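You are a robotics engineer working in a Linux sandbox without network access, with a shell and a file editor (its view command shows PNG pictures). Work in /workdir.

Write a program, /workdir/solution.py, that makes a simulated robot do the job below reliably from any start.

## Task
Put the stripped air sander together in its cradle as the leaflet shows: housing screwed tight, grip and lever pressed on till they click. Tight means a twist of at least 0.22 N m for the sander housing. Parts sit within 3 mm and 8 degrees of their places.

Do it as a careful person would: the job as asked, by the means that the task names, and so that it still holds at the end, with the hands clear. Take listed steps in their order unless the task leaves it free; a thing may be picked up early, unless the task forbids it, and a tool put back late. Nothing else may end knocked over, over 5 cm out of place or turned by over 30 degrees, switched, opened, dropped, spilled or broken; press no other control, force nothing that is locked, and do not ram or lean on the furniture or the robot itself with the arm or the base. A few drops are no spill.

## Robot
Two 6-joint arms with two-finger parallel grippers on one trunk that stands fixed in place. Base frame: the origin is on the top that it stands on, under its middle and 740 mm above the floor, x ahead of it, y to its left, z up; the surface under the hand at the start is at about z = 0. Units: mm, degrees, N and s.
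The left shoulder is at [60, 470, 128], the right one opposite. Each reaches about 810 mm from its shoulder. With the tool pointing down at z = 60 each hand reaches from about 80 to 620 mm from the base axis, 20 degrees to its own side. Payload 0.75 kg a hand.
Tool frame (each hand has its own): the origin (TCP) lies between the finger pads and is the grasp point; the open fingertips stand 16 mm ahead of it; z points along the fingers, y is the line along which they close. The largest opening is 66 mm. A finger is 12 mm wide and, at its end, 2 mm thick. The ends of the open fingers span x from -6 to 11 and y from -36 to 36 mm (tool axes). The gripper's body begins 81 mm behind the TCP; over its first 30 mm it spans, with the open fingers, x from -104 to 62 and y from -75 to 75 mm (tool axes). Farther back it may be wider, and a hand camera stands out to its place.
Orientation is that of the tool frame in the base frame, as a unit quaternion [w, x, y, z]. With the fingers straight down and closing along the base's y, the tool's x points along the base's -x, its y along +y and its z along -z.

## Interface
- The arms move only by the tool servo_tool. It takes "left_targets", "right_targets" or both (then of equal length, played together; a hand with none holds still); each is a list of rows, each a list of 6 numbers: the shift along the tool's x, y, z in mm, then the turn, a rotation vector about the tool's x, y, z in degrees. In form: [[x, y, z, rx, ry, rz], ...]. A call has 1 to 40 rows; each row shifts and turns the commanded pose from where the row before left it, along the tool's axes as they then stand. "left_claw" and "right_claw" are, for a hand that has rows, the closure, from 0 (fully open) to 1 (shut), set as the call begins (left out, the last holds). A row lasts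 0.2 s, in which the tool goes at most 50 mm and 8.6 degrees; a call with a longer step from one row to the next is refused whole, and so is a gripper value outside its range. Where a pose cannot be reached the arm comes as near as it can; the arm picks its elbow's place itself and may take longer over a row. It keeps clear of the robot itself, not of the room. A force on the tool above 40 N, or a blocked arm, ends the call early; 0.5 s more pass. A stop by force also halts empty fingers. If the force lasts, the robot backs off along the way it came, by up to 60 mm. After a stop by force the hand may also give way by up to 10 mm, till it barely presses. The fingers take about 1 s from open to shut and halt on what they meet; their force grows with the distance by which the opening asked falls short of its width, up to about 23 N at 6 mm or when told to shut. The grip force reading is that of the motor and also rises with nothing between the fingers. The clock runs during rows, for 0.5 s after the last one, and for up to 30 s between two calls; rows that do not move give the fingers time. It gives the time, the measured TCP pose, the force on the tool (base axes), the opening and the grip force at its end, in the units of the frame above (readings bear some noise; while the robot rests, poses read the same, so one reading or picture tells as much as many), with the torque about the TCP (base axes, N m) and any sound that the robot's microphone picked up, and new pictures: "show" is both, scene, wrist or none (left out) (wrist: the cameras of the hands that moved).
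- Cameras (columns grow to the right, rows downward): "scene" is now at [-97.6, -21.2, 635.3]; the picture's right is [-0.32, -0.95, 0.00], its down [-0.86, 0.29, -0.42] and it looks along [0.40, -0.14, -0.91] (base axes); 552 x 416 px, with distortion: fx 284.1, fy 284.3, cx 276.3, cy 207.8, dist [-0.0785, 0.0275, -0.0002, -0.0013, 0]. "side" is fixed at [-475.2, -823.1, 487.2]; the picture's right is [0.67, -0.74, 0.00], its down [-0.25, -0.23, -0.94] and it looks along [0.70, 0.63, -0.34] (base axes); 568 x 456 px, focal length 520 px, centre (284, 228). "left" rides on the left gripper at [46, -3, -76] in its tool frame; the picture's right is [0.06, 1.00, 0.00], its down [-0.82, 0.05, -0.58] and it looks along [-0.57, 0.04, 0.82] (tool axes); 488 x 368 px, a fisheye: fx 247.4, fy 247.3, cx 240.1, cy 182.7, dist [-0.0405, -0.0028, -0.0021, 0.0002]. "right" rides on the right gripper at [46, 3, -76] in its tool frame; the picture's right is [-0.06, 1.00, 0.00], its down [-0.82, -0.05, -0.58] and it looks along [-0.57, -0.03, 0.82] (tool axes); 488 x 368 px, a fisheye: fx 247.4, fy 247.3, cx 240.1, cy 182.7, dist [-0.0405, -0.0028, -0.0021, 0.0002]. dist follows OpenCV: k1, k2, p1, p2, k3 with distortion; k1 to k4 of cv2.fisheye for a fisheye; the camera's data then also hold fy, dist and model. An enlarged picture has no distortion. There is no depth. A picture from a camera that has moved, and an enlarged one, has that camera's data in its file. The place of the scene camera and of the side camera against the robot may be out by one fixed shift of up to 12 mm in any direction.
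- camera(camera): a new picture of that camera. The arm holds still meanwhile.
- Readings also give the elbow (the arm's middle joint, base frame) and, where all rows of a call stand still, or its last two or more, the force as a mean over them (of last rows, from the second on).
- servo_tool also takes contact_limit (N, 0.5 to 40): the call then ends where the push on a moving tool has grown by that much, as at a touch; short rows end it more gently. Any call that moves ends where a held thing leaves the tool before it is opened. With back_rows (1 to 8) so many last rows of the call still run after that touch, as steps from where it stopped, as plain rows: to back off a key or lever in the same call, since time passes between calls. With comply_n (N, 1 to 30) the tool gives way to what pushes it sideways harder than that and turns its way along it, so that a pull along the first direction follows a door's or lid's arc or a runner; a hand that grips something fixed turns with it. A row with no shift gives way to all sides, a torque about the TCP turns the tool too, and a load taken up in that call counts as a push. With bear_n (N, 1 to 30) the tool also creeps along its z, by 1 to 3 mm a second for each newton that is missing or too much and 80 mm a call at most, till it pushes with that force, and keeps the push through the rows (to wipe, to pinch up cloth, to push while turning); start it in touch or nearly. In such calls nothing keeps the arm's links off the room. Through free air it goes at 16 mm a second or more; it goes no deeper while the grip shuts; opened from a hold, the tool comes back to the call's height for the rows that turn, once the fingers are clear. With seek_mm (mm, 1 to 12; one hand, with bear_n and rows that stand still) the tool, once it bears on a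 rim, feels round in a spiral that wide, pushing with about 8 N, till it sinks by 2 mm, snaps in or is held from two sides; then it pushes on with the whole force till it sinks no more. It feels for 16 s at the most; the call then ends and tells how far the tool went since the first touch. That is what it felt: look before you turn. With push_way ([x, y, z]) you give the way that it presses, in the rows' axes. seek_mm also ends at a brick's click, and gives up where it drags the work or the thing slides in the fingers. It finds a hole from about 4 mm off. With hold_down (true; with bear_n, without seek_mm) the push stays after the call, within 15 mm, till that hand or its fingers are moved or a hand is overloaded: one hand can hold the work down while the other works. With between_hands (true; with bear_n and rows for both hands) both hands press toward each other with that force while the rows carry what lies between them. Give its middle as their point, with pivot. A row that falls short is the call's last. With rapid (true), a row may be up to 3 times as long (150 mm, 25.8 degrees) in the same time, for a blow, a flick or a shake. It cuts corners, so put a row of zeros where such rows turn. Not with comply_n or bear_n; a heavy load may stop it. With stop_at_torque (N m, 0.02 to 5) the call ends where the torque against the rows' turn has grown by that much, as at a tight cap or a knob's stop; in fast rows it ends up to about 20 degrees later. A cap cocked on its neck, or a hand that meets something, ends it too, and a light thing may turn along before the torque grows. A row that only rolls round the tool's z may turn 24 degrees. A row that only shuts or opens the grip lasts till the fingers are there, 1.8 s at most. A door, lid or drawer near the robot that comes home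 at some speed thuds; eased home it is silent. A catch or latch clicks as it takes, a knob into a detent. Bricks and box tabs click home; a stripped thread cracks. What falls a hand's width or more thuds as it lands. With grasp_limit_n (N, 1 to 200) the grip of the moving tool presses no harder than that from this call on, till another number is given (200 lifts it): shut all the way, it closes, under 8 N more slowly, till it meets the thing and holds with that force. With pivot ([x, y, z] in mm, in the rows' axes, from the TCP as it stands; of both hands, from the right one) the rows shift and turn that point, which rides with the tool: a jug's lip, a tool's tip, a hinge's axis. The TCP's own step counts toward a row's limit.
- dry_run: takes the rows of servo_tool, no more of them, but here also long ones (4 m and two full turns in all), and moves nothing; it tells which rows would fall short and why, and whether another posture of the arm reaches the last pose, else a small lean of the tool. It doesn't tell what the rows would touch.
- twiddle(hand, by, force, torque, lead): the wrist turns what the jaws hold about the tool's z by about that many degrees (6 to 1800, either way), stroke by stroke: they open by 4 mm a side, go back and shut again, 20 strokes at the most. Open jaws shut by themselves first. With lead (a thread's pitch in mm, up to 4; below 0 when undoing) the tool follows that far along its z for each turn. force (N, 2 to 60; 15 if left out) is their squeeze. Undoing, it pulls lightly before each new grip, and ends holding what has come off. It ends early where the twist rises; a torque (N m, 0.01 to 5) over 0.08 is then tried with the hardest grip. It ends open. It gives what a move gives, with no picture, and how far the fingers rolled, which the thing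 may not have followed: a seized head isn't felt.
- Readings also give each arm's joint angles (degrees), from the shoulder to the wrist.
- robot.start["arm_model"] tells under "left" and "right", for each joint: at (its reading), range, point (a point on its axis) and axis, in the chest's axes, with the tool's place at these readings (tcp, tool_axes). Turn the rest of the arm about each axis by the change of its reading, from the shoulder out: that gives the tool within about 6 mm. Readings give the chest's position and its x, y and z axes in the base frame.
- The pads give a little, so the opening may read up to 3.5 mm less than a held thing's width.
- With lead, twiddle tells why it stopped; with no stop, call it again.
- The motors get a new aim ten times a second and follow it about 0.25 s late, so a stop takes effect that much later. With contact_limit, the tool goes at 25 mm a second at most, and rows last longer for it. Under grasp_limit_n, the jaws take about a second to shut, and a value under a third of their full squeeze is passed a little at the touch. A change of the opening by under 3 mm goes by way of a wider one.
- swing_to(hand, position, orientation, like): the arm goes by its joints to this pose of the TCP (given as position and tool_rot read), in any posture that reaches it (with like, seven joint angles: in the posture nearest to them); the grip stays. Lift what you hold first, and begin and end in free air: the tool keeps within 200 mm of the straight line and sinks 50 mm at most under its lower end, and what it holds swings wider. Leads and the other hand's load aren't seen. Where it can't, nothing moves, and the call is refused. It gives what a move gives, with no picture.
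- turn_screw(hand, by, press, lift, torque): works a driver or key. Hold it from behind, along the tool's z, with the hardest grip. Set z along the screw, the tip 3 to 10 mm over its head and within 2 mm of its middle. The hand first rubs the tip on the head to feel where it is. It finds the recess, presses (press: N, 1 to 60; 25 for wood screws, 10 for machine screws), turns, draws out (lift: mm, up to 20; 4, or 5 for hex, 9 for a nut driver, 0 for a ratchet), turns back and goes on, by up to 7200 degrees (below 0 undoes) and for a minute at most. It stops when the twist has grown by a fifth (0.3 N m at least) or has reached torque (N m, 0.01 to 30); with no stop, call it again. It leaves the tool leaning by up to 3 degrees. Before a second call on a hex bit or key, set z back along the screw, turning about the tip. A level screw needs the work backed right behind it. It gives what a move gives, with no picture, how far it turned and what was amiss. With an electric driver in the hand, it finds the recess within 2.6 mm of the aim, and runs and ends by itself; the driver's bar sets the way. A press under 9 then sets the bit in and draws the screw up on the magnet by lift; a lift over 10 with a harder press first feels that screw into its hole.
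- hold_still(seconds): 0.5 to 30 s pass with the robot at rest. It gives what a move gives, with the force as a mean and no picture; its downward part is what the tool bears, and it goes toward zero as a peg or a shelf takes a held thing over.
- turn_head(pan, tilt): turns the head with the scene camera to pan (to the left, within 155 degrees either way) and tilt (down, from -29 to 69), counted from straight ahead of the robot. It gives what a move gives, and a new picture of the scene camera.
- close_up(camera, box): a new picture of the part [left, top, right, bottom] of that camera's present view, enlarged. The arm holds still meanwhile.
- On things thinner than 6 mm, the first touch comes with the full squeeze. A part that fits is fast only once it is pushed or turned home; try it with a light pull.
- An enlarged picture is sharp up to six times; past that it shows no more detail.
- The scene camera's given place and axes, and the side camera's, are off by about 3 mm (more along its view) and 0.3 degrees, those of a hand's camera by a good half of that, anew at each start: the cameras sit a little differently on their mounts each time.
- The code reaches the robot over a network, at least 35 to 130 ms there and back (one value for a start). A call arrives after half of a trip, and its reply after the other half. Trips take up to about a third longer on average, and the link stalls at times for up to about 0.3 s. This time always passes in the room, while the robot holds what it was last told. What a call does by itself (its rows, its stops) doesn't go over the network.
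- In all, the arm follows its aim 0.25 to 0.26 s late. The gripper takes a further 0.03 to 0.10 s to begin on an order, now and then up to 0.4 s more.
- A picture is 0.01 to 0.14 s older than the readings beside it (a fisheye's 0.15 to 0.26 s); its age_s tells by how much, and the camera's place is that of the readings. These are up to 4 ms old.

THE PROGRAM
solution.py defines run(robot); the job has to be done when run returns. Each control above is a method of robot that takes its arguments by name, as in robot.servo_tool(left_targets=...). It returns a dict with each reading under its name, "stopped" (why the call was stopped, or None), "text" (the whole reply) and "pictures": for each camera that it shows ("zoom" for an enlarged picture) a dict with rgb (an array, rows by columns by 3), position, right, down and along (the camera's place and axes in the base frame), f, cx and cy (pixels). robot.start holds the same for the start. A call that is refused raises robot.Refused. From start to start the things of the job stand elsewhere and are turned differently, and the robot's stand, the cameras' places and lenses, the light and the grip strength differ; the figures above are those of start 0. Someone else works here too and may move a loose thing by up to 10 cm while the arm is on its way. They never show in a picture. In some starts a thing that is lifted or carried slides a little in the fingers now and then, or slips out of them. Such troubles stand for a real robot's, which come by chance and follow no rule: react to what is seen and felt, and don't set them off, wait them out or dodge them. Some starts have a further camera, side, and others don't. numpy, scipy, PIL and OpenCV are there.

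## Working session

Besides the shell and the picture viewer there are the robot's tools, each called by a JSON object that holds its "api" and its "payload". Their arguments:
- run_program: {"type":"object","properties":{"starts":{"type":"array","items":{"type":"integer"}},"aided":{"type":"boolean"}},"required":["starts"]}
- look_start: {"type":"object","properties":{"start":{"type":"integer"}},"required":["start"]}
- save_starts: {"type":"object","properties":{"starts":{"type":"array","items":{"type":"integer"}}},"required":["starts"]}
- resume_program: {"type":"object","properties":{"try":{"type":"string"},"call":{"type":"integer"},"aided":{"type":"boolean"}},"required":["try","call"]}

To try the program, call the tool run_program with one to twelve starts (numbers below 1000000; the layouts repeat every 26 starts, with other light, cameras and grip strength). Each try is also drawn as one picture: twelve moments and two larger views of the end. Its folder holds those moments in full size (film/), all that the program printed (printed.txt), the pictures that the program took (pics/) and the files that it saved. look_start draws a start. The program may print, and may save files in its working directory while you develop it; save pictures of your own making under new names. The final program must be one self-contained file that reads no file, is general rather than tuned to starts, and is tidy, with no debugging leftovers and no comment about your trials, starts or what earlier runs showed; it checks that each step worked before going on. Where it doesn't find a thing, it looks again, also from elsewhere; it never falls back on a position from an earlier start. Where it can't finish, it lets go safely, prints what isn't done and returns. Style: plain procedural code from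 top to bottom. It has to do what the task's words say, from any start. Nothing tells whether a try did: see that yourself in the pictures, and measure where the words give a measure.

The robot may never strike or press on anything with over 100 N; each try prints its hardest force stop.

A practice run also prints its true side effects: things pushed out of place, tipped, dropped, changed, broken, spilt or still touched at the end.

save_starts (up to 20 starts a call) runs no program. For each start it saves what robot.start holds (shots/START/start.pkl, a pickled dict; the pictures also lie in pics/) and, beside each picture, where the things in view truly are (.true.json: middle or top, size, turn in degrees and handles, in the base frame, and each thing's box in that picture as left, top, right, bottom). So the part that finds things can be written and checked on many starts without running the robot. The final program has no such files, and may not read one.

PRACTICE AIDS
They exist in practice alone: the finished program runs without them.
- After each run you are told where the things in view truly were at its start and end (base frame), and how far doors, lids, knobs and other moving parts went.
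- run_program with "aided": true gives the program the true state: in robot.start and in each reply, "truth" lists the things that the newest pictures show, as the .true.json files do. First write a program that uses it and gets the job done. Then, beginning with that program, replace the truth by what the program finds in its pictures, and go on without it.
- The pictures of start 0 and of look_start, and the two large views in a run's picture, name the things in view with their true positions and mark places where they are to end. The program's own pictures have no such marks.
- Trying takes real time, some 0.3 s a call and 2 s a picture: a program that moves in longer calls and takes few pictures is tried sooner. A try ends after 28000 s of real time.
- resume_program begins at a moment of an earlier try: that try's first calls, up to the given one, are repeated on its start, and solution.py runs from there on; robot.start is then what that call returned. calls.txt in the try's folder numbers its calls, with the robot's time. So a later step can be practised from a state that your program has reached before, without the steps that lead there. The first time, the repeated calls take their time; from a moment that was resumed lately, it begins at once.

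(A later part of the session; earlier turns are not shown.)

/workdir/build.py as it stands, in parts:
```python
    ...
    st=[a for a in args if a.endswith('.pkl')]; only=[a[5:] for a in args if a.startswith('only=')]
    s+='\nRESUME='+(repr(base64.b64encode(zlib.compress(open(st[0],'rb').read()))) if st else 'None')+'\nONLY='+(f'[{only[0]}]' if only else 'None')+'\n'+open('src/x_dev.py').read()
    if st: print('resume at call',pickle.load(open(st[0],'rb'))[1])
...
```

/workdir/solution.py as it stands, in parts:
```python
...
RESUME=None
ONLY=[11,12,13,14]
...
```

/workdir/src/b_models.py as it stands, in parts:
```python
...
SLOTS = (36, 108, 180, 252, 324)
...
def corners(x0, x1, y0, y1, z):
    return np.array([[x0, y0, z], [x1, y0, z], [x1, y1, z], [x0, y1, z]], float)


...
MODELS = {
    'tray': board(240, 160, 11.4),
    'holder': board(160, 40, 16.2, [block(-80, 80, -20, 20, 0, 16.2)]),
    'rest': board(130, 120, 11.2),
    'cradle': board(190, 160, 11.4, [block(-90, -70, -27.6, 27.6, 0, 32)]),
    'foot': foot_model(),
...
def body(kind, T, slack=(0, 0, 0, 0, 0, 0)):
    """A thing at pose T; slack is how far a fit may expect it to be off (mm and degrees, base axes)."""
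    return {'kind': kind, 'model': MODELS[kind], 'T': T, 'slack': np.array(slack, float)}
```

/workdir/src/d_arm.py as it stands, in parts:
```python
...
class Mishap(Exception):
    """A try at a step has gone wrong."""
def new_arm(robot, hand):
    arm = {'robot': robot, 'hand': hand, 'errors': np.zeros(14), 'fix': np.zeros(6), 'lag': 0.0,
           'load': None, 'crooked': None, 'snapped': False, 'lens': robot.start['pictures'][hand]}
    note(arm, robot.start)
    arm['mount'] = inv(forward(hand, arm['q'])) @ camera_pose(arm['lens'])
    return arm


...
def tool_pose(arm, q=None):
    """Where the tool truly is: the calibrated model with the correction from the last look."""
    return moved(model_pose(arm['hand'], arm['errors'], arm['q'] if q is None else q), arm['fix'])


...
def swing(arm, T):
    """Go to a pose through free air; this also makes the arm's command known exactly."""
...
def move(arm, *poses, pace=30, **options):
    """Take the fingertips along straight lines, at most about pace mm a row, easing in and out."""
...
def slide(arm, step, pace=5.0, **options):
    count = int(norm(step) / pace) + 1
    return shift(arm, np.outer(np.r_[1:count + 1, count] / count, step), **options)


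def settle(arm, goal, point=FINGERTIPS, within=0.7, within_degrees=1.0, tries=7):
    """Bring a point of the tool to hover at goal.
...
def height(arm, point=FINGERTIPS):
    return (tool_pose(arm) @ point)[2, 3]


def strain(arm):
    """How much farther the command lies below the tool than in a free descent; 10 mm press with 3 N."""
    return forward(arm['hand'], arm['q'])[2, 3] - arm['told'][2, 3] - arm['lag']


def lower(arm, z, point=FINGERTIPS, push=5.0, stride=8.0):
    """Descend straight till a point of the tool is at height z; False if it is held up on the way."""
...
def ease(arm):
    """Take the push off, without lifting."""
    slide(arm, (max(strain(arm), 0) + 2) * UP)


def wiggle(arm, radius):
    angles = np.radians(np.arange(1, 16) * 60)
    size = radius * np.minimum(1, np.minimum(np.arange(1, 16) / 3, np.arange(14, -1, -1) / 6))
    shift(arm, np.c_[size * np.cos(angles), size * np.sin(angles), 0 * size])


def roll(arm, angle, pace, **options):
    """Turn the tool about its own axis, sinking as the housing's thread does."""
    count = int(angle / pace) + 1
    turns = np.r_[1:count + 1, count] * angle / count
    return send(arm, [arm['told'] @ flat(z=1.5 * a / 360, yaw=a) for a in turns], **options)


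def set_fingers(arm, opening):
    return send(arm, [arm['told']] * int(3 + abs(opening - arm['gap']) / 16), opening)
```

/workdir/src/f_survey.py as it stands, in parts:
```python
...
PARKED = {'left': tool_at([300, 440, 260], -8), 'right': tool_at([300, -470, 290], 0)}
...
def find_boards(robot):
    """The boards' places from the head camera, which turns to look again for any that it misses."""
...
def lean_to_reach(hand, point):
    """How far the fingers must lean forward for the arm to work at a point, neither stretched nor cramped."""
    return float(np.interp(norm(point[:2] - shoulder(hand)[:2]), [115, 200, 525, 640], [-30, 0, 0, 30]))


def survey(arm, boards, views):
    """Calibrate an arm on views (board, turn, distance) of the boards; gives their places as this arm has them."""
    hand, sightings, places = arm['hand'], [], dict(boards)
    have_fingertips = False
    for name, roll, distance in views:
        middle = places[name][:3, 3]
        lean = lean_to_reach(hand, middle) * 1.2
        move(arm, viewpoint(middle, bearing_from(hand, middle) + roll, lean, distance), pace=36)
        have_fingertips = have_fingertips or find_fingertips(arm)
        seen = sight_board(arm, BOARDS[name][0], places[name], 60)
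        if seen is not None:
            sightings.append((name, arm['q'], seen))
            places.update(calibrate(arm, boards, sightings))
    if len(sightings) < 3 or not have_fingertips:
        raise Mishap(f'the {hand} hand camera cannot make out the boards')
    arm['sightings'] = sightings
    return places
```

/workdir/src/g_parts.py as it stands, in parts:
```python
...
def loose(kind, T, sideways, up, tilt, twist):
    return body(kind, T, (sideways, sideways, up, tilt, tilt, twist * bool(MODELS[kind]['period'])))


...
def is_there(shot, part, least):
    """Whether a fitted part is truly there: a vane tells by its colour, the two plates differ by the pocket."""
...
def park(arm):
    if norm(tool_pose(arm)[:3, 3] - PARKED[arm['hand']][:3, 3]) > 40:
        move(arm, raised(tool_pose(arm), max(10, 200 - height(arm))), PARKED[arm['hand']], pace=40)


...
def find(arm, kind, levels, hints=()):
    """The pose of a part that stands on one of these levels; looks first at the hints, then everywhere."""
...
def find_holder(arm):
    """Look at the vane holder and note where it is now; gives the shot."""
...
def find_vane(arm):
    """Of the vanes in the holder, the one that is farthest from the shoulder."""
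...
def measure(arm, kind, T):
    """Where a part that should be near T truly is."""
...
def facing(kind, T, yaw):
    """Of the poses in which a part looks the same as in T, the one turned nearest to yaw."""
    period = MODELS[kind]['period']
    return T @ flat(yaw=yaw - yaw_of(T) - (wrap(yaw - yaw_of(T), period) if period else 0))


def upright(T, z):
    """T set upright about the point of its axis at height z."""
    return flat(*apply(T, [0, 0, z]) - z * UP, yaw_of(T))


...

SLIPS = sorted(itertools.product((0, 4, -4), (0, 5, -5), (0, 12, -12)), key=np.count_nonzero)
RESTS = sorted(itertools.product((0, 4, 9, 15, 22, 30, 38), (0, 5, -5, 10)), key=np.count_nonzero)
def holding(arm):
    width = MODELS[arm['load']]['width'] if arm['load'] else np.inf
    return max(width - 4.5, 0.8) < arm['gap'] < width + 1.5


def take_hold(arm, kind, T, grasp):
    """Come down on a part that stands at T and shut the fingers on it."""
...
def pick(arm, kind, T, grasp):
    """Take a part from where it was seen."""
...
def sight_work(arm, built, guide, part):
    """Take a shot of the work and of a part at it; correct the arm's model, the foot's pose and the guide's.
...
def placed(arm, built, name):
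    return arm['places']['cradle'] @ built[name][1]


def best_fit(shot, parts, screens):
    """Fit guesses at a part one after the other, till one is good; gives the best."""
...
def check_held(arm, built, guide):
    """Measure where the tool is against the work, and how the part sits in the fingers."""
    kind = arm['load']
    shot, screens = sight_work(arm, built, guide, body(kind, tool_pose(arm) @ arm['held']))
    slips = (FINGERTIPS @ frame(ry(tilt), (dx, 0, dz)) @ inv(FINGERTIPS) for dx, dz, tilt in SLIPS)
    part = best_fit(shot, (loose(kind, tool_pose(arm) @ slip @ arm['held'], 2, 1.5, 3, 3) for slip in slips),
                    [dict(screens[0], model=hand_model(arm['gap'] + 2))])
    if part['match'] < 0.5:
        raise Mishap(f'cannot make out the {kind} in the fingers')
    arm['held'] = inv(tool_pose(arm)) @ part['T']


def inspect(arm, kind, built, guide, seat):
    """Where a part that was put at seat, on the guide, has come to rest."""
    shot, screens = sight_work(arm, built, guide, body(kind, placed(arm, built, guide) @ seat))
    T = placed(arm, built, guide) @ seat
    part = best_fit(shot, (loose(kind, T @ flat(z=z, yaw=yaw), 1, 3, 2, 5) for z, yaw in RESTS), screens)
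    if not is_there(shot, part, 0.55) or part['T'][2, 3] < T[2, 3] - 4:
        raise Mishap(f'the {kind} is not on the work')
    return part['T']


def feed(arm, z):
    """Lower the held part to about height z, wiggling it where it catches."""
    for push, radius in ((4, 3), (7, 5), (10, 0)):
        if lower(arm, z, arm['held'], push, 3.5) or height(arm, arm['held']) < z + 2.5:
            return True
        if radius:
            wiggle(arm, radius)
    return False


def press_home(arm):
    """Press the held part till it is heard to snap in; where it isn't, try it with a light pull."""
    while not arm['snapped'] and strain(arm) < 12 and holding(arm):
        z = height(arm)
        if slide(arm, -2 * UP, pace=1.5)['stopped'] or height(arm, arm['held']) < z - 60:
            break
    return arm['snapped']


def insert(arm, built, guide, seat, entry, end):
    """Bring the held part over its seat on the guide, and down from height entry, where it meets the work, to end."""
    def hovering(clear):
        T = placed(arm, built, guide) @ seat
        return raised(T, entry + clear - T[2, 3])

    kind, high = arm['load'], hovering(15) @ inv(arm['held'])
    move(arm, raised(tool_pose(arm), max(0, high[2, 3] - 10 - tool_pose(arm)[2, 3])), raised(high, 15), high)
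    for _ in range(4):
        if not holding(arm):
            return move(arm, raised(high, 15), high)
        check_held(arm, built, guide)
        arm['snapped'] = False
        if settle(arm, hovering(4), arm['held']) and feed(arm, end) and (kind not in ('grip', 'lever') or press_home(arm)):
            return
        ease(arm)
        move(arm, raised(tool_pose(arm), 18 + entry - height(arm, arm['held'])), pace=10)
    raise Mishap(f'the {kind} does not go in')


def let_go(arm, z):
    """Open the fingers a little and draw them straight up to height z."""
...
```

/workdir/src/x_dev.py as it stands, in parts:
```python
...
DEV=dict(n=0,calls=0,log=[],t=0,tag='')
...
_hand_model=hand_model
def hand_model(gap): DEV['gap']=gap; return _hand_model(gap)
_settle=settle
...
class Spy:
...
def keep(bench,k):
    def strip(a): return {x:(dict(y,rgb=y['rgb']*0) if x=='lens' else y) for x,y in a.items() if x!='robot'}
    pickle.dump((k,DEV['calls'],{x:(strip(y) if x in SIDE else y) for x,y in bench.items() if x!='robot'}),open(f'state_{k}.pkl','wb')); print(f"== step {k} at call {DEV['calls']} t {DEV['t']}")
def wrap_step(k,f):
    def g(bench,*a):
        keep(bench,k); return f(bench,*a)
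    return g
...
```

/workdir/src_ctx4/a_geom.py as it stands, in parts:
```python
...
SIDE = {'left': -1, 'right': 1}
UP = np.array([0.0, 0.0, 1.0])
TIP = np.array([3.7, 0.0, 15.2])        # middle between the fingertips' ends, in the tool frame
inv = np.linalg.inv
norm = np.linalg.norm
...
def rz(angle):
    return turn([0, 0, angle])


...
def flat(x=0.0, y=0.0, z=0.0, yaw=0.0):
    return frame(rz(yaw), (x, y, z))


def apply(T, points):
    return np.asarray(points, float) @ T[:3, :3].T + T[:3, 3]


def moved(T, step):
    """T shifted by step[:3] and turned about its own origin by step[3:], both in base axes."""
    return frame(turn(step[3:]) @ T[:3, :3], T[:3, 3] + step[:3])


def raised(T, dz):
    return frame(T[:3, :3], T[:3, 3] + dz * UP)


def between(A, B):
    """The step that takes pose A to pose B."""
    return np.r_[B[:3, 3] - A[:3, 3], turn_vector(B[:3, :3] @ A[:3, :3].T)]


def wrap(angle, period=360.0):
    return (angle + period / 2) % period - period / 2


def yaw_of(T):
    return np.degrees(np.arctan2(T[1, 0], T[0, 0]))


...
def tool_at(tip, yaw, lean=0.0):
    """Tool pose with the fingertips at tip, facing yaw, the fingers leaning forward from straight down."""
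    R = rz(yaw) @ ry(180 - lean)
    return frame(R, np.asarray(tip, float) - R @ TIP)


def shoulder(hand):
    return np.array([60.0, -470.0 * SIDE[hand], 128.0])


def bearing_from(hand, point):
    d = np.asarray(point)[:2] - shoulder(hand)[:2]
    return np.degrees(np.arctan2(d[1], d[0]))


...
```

```bash
cd /workdir && python3 - <<'E'
s=open('src/g_parts.py').read()
def cut(s,a,b,new):
    i=s.index(a); j=s.index(b,i) if b else len(s); return s[:i]+new+s[j:]
s=cut(s,'def inspect(','def feed(','''def inspect(arm, kind, built, guide, seat, grasp):
    """Where a part that should be at seat, on the guide, truly is; None if it isn't on the work."""
    T = placed(arm, built, guide) @ seat
    view = raised(T @ grasp, max(118, T[2, 3] + MODELS[kind]['height'] + 22) - apply(T @ grasp, TIP)[2])
    if norm(between(tool_pose(arm), view)) > 12:
        move(arm, raised(tool_pose(arm), max(0, apply(view, TIP)[2] - height(arm))), raised(view, 10), view)
    shot, screens = sight_work(arm, built, guide, body(kind, T))
    T = placed(arm, built, guide) @ seat
    part = best_fit(shot, (loose(kind, T @ flat(z=z, yaw=yaw), 1, 3, 2, 5) for z, yaw in RESTS), screens)
    return part['T'] if is_there(shot, part, 0.55) and part['T'][2, 3] > T[2, 3] - 4 else None


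''')
s=cut(s,'def feed(',None,'''def feed(arm, z):
    """Lower the held part to about height z, wiggling it where it catches."""
    for push, radius in ((4, 3), (7, 5), (10, 0)):
        if lower(arm, z, arm['held'], push, 3.5) or height(arm, arm['held']) < z + 2.5 or arm['snapped']:
            return True
        if radius:
            wiggle(arm, radius)
    return False


def press_home(arm):
    """Press the held part on till it is heard to snap in."""
    for _ in range(7):
        if arm['snapped'] or strain(arm) > 11 or slide(arm, -2 * UP, pace=1.5)['stopped']:
            break
    return arm['snapped']


def insert(arm, built, guide, seat, entry, end):
    """Bring the held part over its seat on the guide, and down from height entry, where it meets the work, to end."""
    def hovering(clear):
        T = placed(arm, built, guide) @ seat
        return raised(T, entry + clear - T[2, 3])

    kind, high = arm['load'], hovering(15) @ inv(arm['held'])
    move(arm, raised(tool_pose(arm), max(0, high[2, 3] - 10 - tool_pose(arm)[2, 3])), raised(high, 15), high)
    for _ in range(4):
        check_held(arm, built, guide)
        if settle(arm, hovering(4), arm['held']) and feed(arm, end) and (kind not in SNAP_FITS or press_home(arm)):
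            return
        ease(arm)
        move(arm, raised(tool_pose(arm), 18 + entry - height(arm, arm['held'])), pace=10)
    raise Mishap(f'the {kind} does not go in')


def let_go(arm, z):
    """Open the fingers a little and draw them straight up to height z."""
    width = max(arm['gap'], MODELS[arm['load']]['width'] if arm['load'] else 0)
    ease(arm)
    set_fingers(arm, width + np.clip(width, 5, 8))
    arm['load'] = None
    move(arm, raised(tool_pose(arm), max(z - height(arm), 2)), pace=10)


def free_hand(arm):
    """After a mishap: put a part that is still held back where it came from, and draw the hand up."""
    if holding(arm) and arm['home'] is not None:
        over = raised(arm['home'], 30) @ inv(arm['held'])
        move(arm, raised(tool_pose(arm), 20), raised(over, 80), over)
        settle(arm, raised(arm['home'], 10), arm['held'])
        feed(arm, arm['home'][2, 3])
    let_go(arm, 150)


def sits_right(kind, T, goal):
    limits = (2.5, 2.5, 3, 8, 8, 12) if kind == 'vane' else (2, 2, 1.6, 3, 3, 7)
    return T is not None and kind not in SNAP_FITS and (abs(between(goal, T)) < limits).all()


def install(arm, built, name, kind, guide, seat, grasp, entry, end, levels=(), hints=(), turn_by=0):
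    """One try at fetching a part and putting it at seat, on the guide; an earlier try may have left it on the work.

    The hand takes it facing turn_by degrees from straight ahead, as nearly as the part allows.
    """
    T = inspect(arm, kind, built, guide, seat, grasp) if arm['brought'] == name else None
    if not sits_right(kind, T, placed(arm, built, guide) @ seat):
        if T is None:
            T = find_vane(arm) if kind == 'vane' else find(arm, kind, levels, hints)
            T = facing(kind, T, bearing_from(arm['hand'], T[:3, 3]) + turn_by - wrap(yaw_of(grasp) + 180))
        pick(arm, kind, T, grasp)
        arm['brought'], arm['snapped'] = name, False
        insert(arm, built, guide, seat, entry, end)
        let_go(arm, max(118, end + MODELS[kind]['height'] + 20))
        if kind in SNAP_FITS:
            T = placed(arm, built, guide) @ seat
        elif not sits_right(kind, T := inspect(arm, kind, built, guide, seat, grasp), placed(arm, built, guide) @ seat):
            raise Mishap(f'the {kind} does not sit right')
    built[name], arm['home'], arm['snapped'] = (kind, inv(arm['places']['cradle']) @ T), None, False


def clear_of(floor, grasp):
    """The least height of a part at which the fingers that hold it stay clear of a floor."""
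    return floor + 1.5 - apply(grasp, TIP)[2] + 5 * abs(grasp[2, 0])
''')
s=s.replace('''    kind = arm['load']
    shot, screens = sight_work(arm, built, guide, body(kind, tool_pose(arm) @ arm['held']))''','''    kind = arm['load']
    if not holding(arm):
        raise Mishap(f'the {kind} has slipped out of the fingers')
    shot, screens = sight_work(arm, built, guide, body(kind, tool_pose(arm) @ arm['held']))''')
s=s.replace("SLIPS = sorted","SNAP_FITS = ('grip', 'lever')\nSLIPS = sorted")
open('src/g_parts.py','w').write(s)
s=open('src/d_arm.py').read()
s=s.replace("'load': None, 'crooked': None, 'snapped': False,","'load': None, 'home': None, 'brought': None, 'snapped': False,")
open('src/d_arm.py','w').write(s)
E
cat > src/h_job.py <<'E'


# ---------------------------------------------------------------- the job
# Heights are those over the table.  The bench holds both arms and what has been built.

def take_turn(bench, hand):
    """Park the other arm; gives the arm that is to work."""
    park(bench['left' if hand == 'right' else 'right'])
    bench['working'] = hand
    return bench[hand]


def get_bearings(bench, name):
    for hand in SIDE:
        swing(bench[hand], PARKED[hand])
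    boards = find_boards(bench['robot'])
    arm = take_turn(bench, 'right')
    arm['places'] = survey(arm, boards, [('rest', 0, 190), ('holder', 0, 170), ('cradle', 100, 170),
                                         ('cradle', 0, 200), ('cradle', -100, 170)])
    arm = take_turn(bench, 'left')
    arm['places'] = survey(arm, boards, [('tray', -60, 170), ('cradle', 0, 200), ('cradle', 20, 150), ('tray', 0, 210)])


def stack_part(bench, name, kind, z, entry, depth, floor):
    """Take a motor part from the tray, depth below its top, and put it on the foot with its bottom at z."""
    arm, built = take_turn(bench, 'left'), bench['built']
    T = placed(arm, built, 'foot') @ flat(z=z)
    tip = T[:3, 3] + (MODELS[kind]['height'] - depth) * UP
    grasp = inv(T) @ tool_at(tip, bearing_from('left', tip), lean_to_reach('left', tip))
    install(arm, built, name, kind, 'foot', flat(z=z), grasp, entry, max(z + 0.5, clear_of(floor, grasp)),
            (18, 12, 0), [arm['places'][board][:3, 3] for board in ('tray', 'cradle')])


def prepare_vanes(bench, name):
    """Choose the order of the rotor's slots, and slide the holder out a little if it is too near the shoulder."""
    arm = take_turn(bench, 'right')
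    rotor = placed(arm, bench['built'], 'rotor')
    bench['slots'] = sorted(SLOTS, key=lambda a: -abs(wrap(yaw_of(rotor) + a - bearing_from('right', rotor[:3, 3]))))
    find_holder(arm)
    T = facing('holder', arm['places']['holder'], bearing_from('right', arm['places']['holder'][:3, 3]))
    travel = min(150 - norm((apply(T, [-64, 0, 0]) - shoulder('right'))[:2]), 34)
    on_cradle = inv(arm['places']['cradle']) @ T
    while travel > 0 and (abs(apply(on_cradle, corners(0, 80 + travel, -20, 20, 0))[:, :2]) < (99, 84)).all(1).any():
        travel -= 2
    if travel > 10:
        grasp = tool_at([0, 0, 7], 0, lean_to_reach('right', T[:3, 3]))
        move(arm, raised(T @ grasp, 60), raised(T @ grasp, 35), opening=54)
        take_hold(arm, 'holder', measure(arm, 'holder', T), grasp)
        move(arm, moved(tool_pose(arm), np.r_[travel * T[:3, 0], 0, 0, 0]), pace=4)
        let_go(arm, 70)


def fit_vane(bench, name, number):
    """The slot that points back at the arm comes first: its vane is held with the fingers leaning the other way."""
    arm, angle = take_turn(bench, 'right'), bench['slots'][number]
    way = 1 if number else -1
    seat = flat(yaw=angle) @ flat(12.1 if np.cos(np.radians(angle)) > 0.5 else 12.5, yaw=90 * (1 - way))
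    grasp = tool_at([2 * way, 0, 15.5], 0, -15 if number else 10)
    install(arm, bench['built'], name, 'vane', 'rotor', seat, grasp, 79, clear_of(79.5, grasp))


def housing_grasp(yaw):
    """A grasp with the wrist's axis on the housing's."""
    return tool_at(rz(yaw) @ [-TIP[0], 0, 48], yaw)


def set_housing(bench, name):
    """The thread takes three whole turns, so the housing is set on facing the way that it is to end."""
    arm = take_turn(bench, 'right')
    install(arm, bench['built'], name, 'housing', 'foot', flat(z=44), housing_grasp(180), 93, 43, (0,))


def tighten_housing(bench, name):
    """Turn the housing, stroke by stroke, till the twist has built up; the wrist's own friction is taken off."""
    arm, built = take_turn(bench, 'right'), bench['built']
    work, idle, twists = {'foot': built['foot']}, [0.11], [0, 0]
    for _ in range(9):
        seat = inv(work['foot'][1]) @ built['housing'][1]
        T = placed(arm, built, 'housing')
        grasp = housing_grasp(bearing_from('right', T[:3, 3]) + (130 if min(twists[-2:]) < TWIST else 0) - yaw_of(T))
        if (T := inspect(arm, 'housing', work, 'foot', seat, grasp)) is None:
            raise Mishap('cannot make out the housing')
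        built.update(work, housing=('housing', inv(arm['places']['cradle']) @ T))
        if min(twists[-2:]) >= TWIST:
            if T[2, 3] > 41.3:
                raise Mishap('the housing binds before it is down')
            return
        take_hold(arm, 'housing', upright(T, 48), grasp)
        reply, twists = roll(arm, 135 - arm['q'][5], 8, stop_at_torque=0.15), [0, 0]
        if not reply['stopped']:
            idle.append(reply[arm['hand'] + '_moment'][2])
        while reply['stopped'] and len(twists) < 13 and min(twists[-2:]) < TWIST + 0.08:
            twists.append(roll(arm, 2.7, 1)[arm['hand'] + '_moment'][2] - np.median(idle))
        built['housing'] = ('housing', inv(arm['places']['cradle']) @ tool_pose(arm) @ arm['held'])
        let_go(arm, T[2, 3] + 86)
    raise Mishap('the housing does not get tight')


def fit_grip(bench, name):
    """The fingers keep clear of the lever beside the grip, and the hand of the leaflet behind it."""
    arm, built = take_turn(bench, 'right'), bench['built']
    housing, rest = placed(arm, built, 'housing'), arm['places']['rest']
    across = wrap(yaw_of(rest) + 90, 180)
    seat = flat(z=58, yaw=bearing_from('right', housing[:3, 3]) - yaw_of(housing))
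    install(arm, built, name, 'grip', 'housing', seat, tool_at([1.7, 0, 8], 0), housing[2, 3] + 64, housing[2, 3] + 59.5,
            (14, 12, 0), [rest[:3, 3], housing[:3, 3]], across + np.copysign(30, across) - bearing_from('right', rest[:3, 3]))


def fit_lever(bench, name):
    arm, built = take_turn(bench, 'right'), bench['built']
    housing = placed(arm, built, 'housing')
    install(arm, built, name, 'lever', 'housing', flat(20.7, 0, 38.3), tool_at([36, 0, 12], 180), housing[2, 3] + 45,
            housing[2, 3] + 39.5, (13,), [arm['places']['rest'][:3, 3], housing[:3, 3]])


TWIST = 0.28        # N m; a margin over what the task calls tight
STEPS = [
    ('survey', get_bearings),
    ('lower bearing', stack_part, 'bearing', 44, 94, 3.5, 46.3),
    ('lower plate', stack_part, 'lower plate', 48, 94, 9, 48),
    ('cylinder', stack_part, 'cylinder', 57, 86, 14, 57),
    ('rotor', stack_part, 'rotor', 57, 94, 6, 79),
    ('vane holder', prepare_vanes),
    *((f'vane {number + 1}', fit_vane, number) for number in range(5)),
    ('upper plate', stack_part, 'upper plate', 79, 94, 8, 79),
    ('upper bearing', stack_part, 'bearing', 84, 94, 3.5, 86.5),
    ('housing', set_housing),
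    ('tightening the housing', tighten_housing),
    ('grip', fit_grip),
    ('lever', fit_lever),
]


def try_step(bench, name, step, *details):
    for _ in range(6):
        try:
            step(bench, name, *details)
            return True
        except (Mishap, bench['robot'].Refused) as mishap:
            print(f'{name}: {mishap}')
            free_hand(bench[bench['working']])
    return False


def run(robot):
    bench = {'robot': robot, 'left': new_arm(robot, 'left'), 'right': new_arm(robot, 'right'), 'working': 'right',
             'built': {'foot': ('foot', np.eye(4))}}
    for number, step in enumerate(STEPS):
        if not try_step(bench, *step):
            print('Not done: ' + ', '.join(name for name, *_ in STEPS[number:]))
            break
    else:
        print('The sander is assembled.')
    for hand in SIDE:
        park(bench[hand])
E
python3 - <<'E'
s=open('src/x_dev.py').read()
a=s.index('def wrap_step')
s=s[:a]+'''def logged(name,show):
    f=globals()[name]
    def g(*a,**k):
        r=f(*a,**k); print(f"   {name} c{DEV['calls']}",show(r,*a)); return r
    globals()[name]=g
logged('take_hold',lambda r,arm,*a:arm['gap'])
logged('check_held',lambda r,arm,*a:(arm['held'][:3,3],arm['held'][2,:3],arm['gap']))
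logged('inspect',lambda r,arm,kind,built,guide,seat,grasp:(kind,None if r is None else between(placed(arm,built,guide)@seat,r),None if r is None else between(placed(arm,built,'foot'),r)[[2,5]]))
logged('roll',lambda r,arm,*a:(round(arm['q'][5],1),r['right_moment'][2]))
logged('wiggle',lambda r,arm,*a:a)
logged('press_home',lambda r,arm:(r,round(height(arm,arm['held']),1),DEV['last']['right_force']))
_try=try_step
NAMES=[s[0] for s in STEPS]; DEV['sum']=[]
def try_step(bench,name,step,*details):
    k=NAMES.index(name)
    if RESUME is not None and 'resumed' not in DEV:
        DEV['resumed'],DEV['calls'],old=pickle.loads(zlib.decompress(base64.b64decode(RESUME))); DEV['last']=bench['robot'].start
        for x,y in old.items():
            if x in SIDE: bench[x].update(y)
            else: bench[x]=y
    if k<DEV.get('resumed',0) or (k and ONLY is not None and k not in ONLY): return True
    keep(bench,k)
    def spy(*a):
        try: return step(*a)
        except Exception as e: DEV['sum'].append(f"{name} c{DEV['calls']}: {e}"); raise
    return _try(bench,name,spy,*details)
_run=run
def run(robot):
    t0=time.time(); DEV['robot']=Spy(robot)
    try: _run(DEV['robot'])
    except Exception as e:
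        import traceback; tb=traceback.extract_tb(e.__traceback__); DEV['sum'].append(f"FAILED {e!r} {[(f.name,f.lineno) for f in tb[2:]]}")
    print(' '*1500); print('real',round(time.time()-t0),'|',' | '.join(DEV['sum'])[:900])
'''
s=s.replace("def hand_model(gap): DEV['gap']=gap;","def hand_model(gap): DEV['gap']=gap;")
open('src/x_dev.py','w').write(s)
s=open('src/f_survey.py').read().replace("    arm['sightings'] = sightings\n",""); open('src/f_survey.py','w').write(s)
E
python3 - <<'E'
from lib import *
g=housing_grasp(180); print(g, apply(g,TIP)); print(housing_grasp(70)[:3,3]); print(wrap(yaw_of(tool_at([0,0,0],30,10))+180), wrap(yaw_of(tool_at([0,0,0],180,0))+180))
E
python3 build.py only=13,14,15,16
```

```text
[[ 1.  -0.  -0.   0. ]
 [-0.  -1.   0.  -0. ]
 [-0.   0.  -1.  63.2]
 [ 0.   0.   0.   1. ]] [ 3.7 -0.  48. ]
[-0.  -0.  63.2]
30.0 -180.0
1356 lines
```

```bash
cd /workdir && ls && wc -l src/*.py && cat build.py && cat src/h_job.py
```

```text
ba.py
body.py
build.py
devlib.py
dims.py
lib.py
mont.py
p.sh
pics
plot.py
runs
sh.py
shots
solution.py
src
src_ctx2
src_ctx3
src_ctx4
start0
t1.py
t10.py
t11.py
t12.py
t13.py
t14.py
t15.py
t16.py
t17.py
t18.py
t19.py
t2.py
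t20.py
t21.py
t22.py
t23.py
t24.py
t3.py
t4.py
t5.py
t6.py
t7.py
t8.py
t9.py
tmp
  122 src/a_geom.py
  159 src/b_models.py
  196 src/c_vision.py
  197 src/d_arm.py
   84 src/e_look.py
   48 src/f_survey.py
  313 src/g_parts.py
  155 src/h_job.py
   20 src/t_cal.py
   15 src/t_dry.py
   16 src/t_ik.py
   10 src/t_pin.py
   15 src/t_sur.py
   78 src/x_dev.py
    9 src/x_draw.py
 1437 total
"""python3 build.py [job.py ...] [final] [state.pkl] [only=1,2,3]"""
import sys,glob,base64,zlib,pickle
args=sys.argv[1:]; final='final' in args; extra=[a for a in args if a.endswith('.py')]
s=''.join(open(f).read() for f in sorted(glob.glob('src/[a-h]_*.py'))+extra)
if not final:
    st=[a for a in args if a.endswith('.pkl')]; only=[a[5:] for a in args if a.startswith('only=')]
    s+='\nRESUME='+(repr(base64.b64encode(zlib.compress(open(st[0],'rb').read()))) if st else 'None')+'\nONLY='+(f'[{only[0]}]' if only else 'None')+'\n'+open('src/x_dev.py').read()
    if st: print('resume at call',pickle.load(open(st[0],'rb'))[1])
open('solution.py','w').write(s); compile(s,'solution.py','exec'); print(len(s.split('\n')),'lines')


# ---------------------------------------------------------------- the job
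# Heights are those over the table.  The bench holds both arms and what has been built.

def take_turn(bench, hand):
    """Park the other arm; gives the arm that is to work."""
    park(bench['left' if hand == 'right' else 'right'])
    bench['working'] = hand
    return bench[hand]


def get_bearings(bench, name):
    for hand in SIDE:
        swing(bench[hand], PARKED[hand])
    boards = find_boards(bench['robot'])
    arm = take_turn(bench, 'right')
    arm['places'] = survey(arm, boards, [('rest', 0, 190), ('holder', 0, 170), ('cradle', 100, 170),
                                         ('cradle', 0, 200), ('cradle', -100, 170)])
    arm = take_turn(bench, 'left')
    arm['places'] = survey(arm, boards, [('tray', -60, 170), ('cradle', 0, 200), ('cradle', 20, 150), ('tray', 0, 210)])


def stack_part(bench, name, kind, z, entry, depth, floor):
    """Take a motor part from the tray, depth below its top, and put it on the foot with its bottom at z."""
    arm, built = take_turn(bench, 'left'), bench['built']
    T = placed(arm, built, 'foot') @ flat(z=z)
    tip = T[:3, 3] + (MODELS[kind]['height'] - depth) * UP
    grasp = inv(T) @ tool_at(tip, bearing_from('left', tip), lean_to_reach('left', tip))
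    install(arm, built, name, kind, 'foot', flat(z=z), grasp, entry, max(z + 0.5, clear_of(floor, grasp)),
            (18, 12, 0), [arm['places'][board][:3, 3] for board in ('tray', 'cradle')])


def prepare_vanes(bench, name):
    """Choose the order of the rotor's slots, and slide the holder out a little if it is too near the shoulder."""
    arm = take_turn(bench, 'right')
    rotor = placed(arm, bench['built'], 'rotor')
    bench['slots'] = sorted(SLOTS, key=lambda a: -abs(wrap(yaw_of(rotor) + a - bearing_from('right', rotor[:3, 3]))))
    find_holder(arm)
    T = facing('holder', arm['places']['holder'], bearing_from('right', arm['places']['holder'][:3, 3]))
    travel = min(150 - norm((apply(T, [-64, 0, 0]) - shoulder('right'))[:2]), 34)
    on_cradle = inv(arm['places']['cradle']) @ T
    while travel > 0 and (abs(apply(on_cradle, corners(0, 80 + travel, -20, 20, 0))[:, :2]) < (99, 84)).all(1).any():
        travel -= 2
    if travel > 10:
        grasp = tool_at([0, 0, 7], 0, lean_to_reach('right', T[:3, 3]))
        move(arm, raised(T @ grasp, 60), raised(T @ grasp, 35), opening=54)
        take_hold(arm, 'holder', measure(arm, 'holder', T), grasp)
        move(arm, moved(tool_pose(arm), np.r_[travel * T[:3, 0], 0, 0, 0]), pace=4)
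        let_go(arm, 70)


def fit_vane(bench, name, number):
    """The slot that points back at the arm comes first: its vane is held with the fingers leaning the other way."""
    arm, angle = take_turn(bench, 'right'), bench['slots'][number]
    way = 1 if number else -1
    seat = flat(yaw=angle) @ flat(12.1 if np.cos(np.radians(angle)) > 0.5 else 12.5, yaw=90 * (1 - way))
    grasp = tool_at([2 * way, 0, 15.5], 0, -15 if number else 10)
    install(arm, bench['built'], name, 'vane', 'rotor', seat, grasp, 79, clear_of(79.5, grasp))


def housing_grasp(yaw):
    """A grasp with the wrist's axis on the housing's."""
    return tool_at(rz(yaw) @ [-TIP[0], 0, 48], yaw)


def set_housing(bench, name):
    """The thread takes three whole turns, so the housing is set on facing the way that it is to end."""
    arm = take_turn(bench, 'right')
    install(arm, bench['built'], name, 'housing', 'foot', flat(z=44), housing_grasp(180), 93, 43, (0,))


def tighten_housing(bench, name):
    """Turn the housing, stroke by stroke, till the twist has built up; the wrist's own friction is taken off."""
    arm, built = take_turn(bench, 'right'), bench['built']
    work, idle, twists = {'foot': built['foot']}, [0.11], [0, 0]
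    for _ in range(9):
        seat = inv(work['foot'][1]) @ built['housing'][1]
        T = placed(arm, built, 'housing')
        grasp = housing_grasp(bearing_from('right', T[:3, 3]) + (130 if min(twists[-2:]) < TWIST else 0) - yaw_of(T))
        if (T := inspect(arm, 'housing', work, 'foot', seat, grasp)) is None:
            raise Mishap('cannot make out the housing')
        built.update(work, housing=('housing', inv(arm['places']['cradle']) @ T))
        if min(twists[-2:]) >= TWIST:
            if T[2, 3] > 41.3:
                raise Mishap('the housing binds before it is down')
            return
        take_hold(arm, 'housing', upright(T, 48), grasp)
        reply, twists = roll(arm, 135 - arm['q'][5], 8, stop_at_torque=0.15), [0, 0]
        if not reply['stopped']:
            idle.append(reply[arm['hand'] + '_moment'][2])
        while reply['stopped'] and len(twists) < 13 and min(twists[-2:]) < TWIST + 0.08:
            twists.append(roll(arm, 2.7, 1)[arm['hand'] + '_moment'][2] - np.median(idle))
        built['housing'] = ('housing', inv(arm['places']['cradle']) @ tool_pose(arm) @ arm['held'])
        let_go(arm, T[2, 3] + 86)
    raise Mishap('the housing does not get tight')


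def fit_grip(bench, name):
    """The fingers keep clear of the lever beside the grip, and the hand of the leaflet behind it."""
    arm, built = take_turn(bench, 'right'), bench['built']
    housing, rest = placed(arm, built, 'housing'), arm['places']['rest']
    across = wrap(yaw_of(rest) + 90, 180)
    seat = flat(z=58, yaw=bearing_from('right', housing[:3, 3]) - yaw_of(housing))
    install(arm, built, name, 'grip', 'housing', seat, tool_at([1.7, 0, 8], 0), housing[2, 3] + 64, housing[2, 3] + 59.5,
            (14, 12, 0), [rest[:3, 3], housing[:3, 3]], across + np.copysign(30, across) - bearing_from('right', rest[:3, 3]))


def fit_lever(bench, name):
    arm, built = take_turn(bench, 'right'), bench['built']
    housing = placed(arm, built, 'housing')
    install(arm, built, name, 'lever', 'housing', flat(20.7, 0, 38.3), tool_at([36, 0, 12], 180), housing[2, 3] + 45,
            housing[2, 3] + 39.5, (13,), [arm['places']['rest'][:3, 3], housing[:3, 3]])


TWIST = 0.28        # N m; a margin over what the task calls tight
STEPS = [
    ('survey', get_bearings),
    ('lower bearing', stack_part, 'bearing', 44, 94, 3.5, 46.3),
    ('lower plate', stack_part, 'lower plate', 48, 94, 9, 48),
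    ('cylinder', stack_part, 'cylinder', 57, 86, 14, 57),
    ('rotor', stack_part, 'rotor', 57, 94, 6, 79),
    ('vane holder', prepare_vanes),
    *((f'vane {number + 1}', fit_vane, number) for number in range(5)),
    ('upper plate', stack_part, 'upper plate', 79, 94, 8, 79),
    ('upper bearing', stack_part, 'bearing', 84, 94, 3.5, 86.5),
    ('housing', set_housing),
    ('tightening the housing', tighten_housing),
    ('grip', fit_grip),
    ('lever', fit_lever),
]


def try_step(bench, name, step, *details):
    for _ in range(6):
        try:
            step(bench, name, *details)
            return True
        except (Mishap, bench['robot'].Refused) as mishap:
            print(f'{name}: {mishap}')
            free_hand(bench[bench['working']])
    return False


def run(robot):
    bench = {'robot': robot, 'left': new_arm(robot, 'left'), 'right': new_arm(robot, 'right'), 'working': 'right',
             'built': {'foot': ('foot', np.eye(4))}}
    for number, step in enumerate(STEPS):
        if not try_step(bench, *step):
            print('Not done: ' + ', '.join(name for name, *_ in STEPS[number:]))
            break
    else:
        print('The sander is assembled.')
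    for hand in SIDE:
        park(bench[hand])
```

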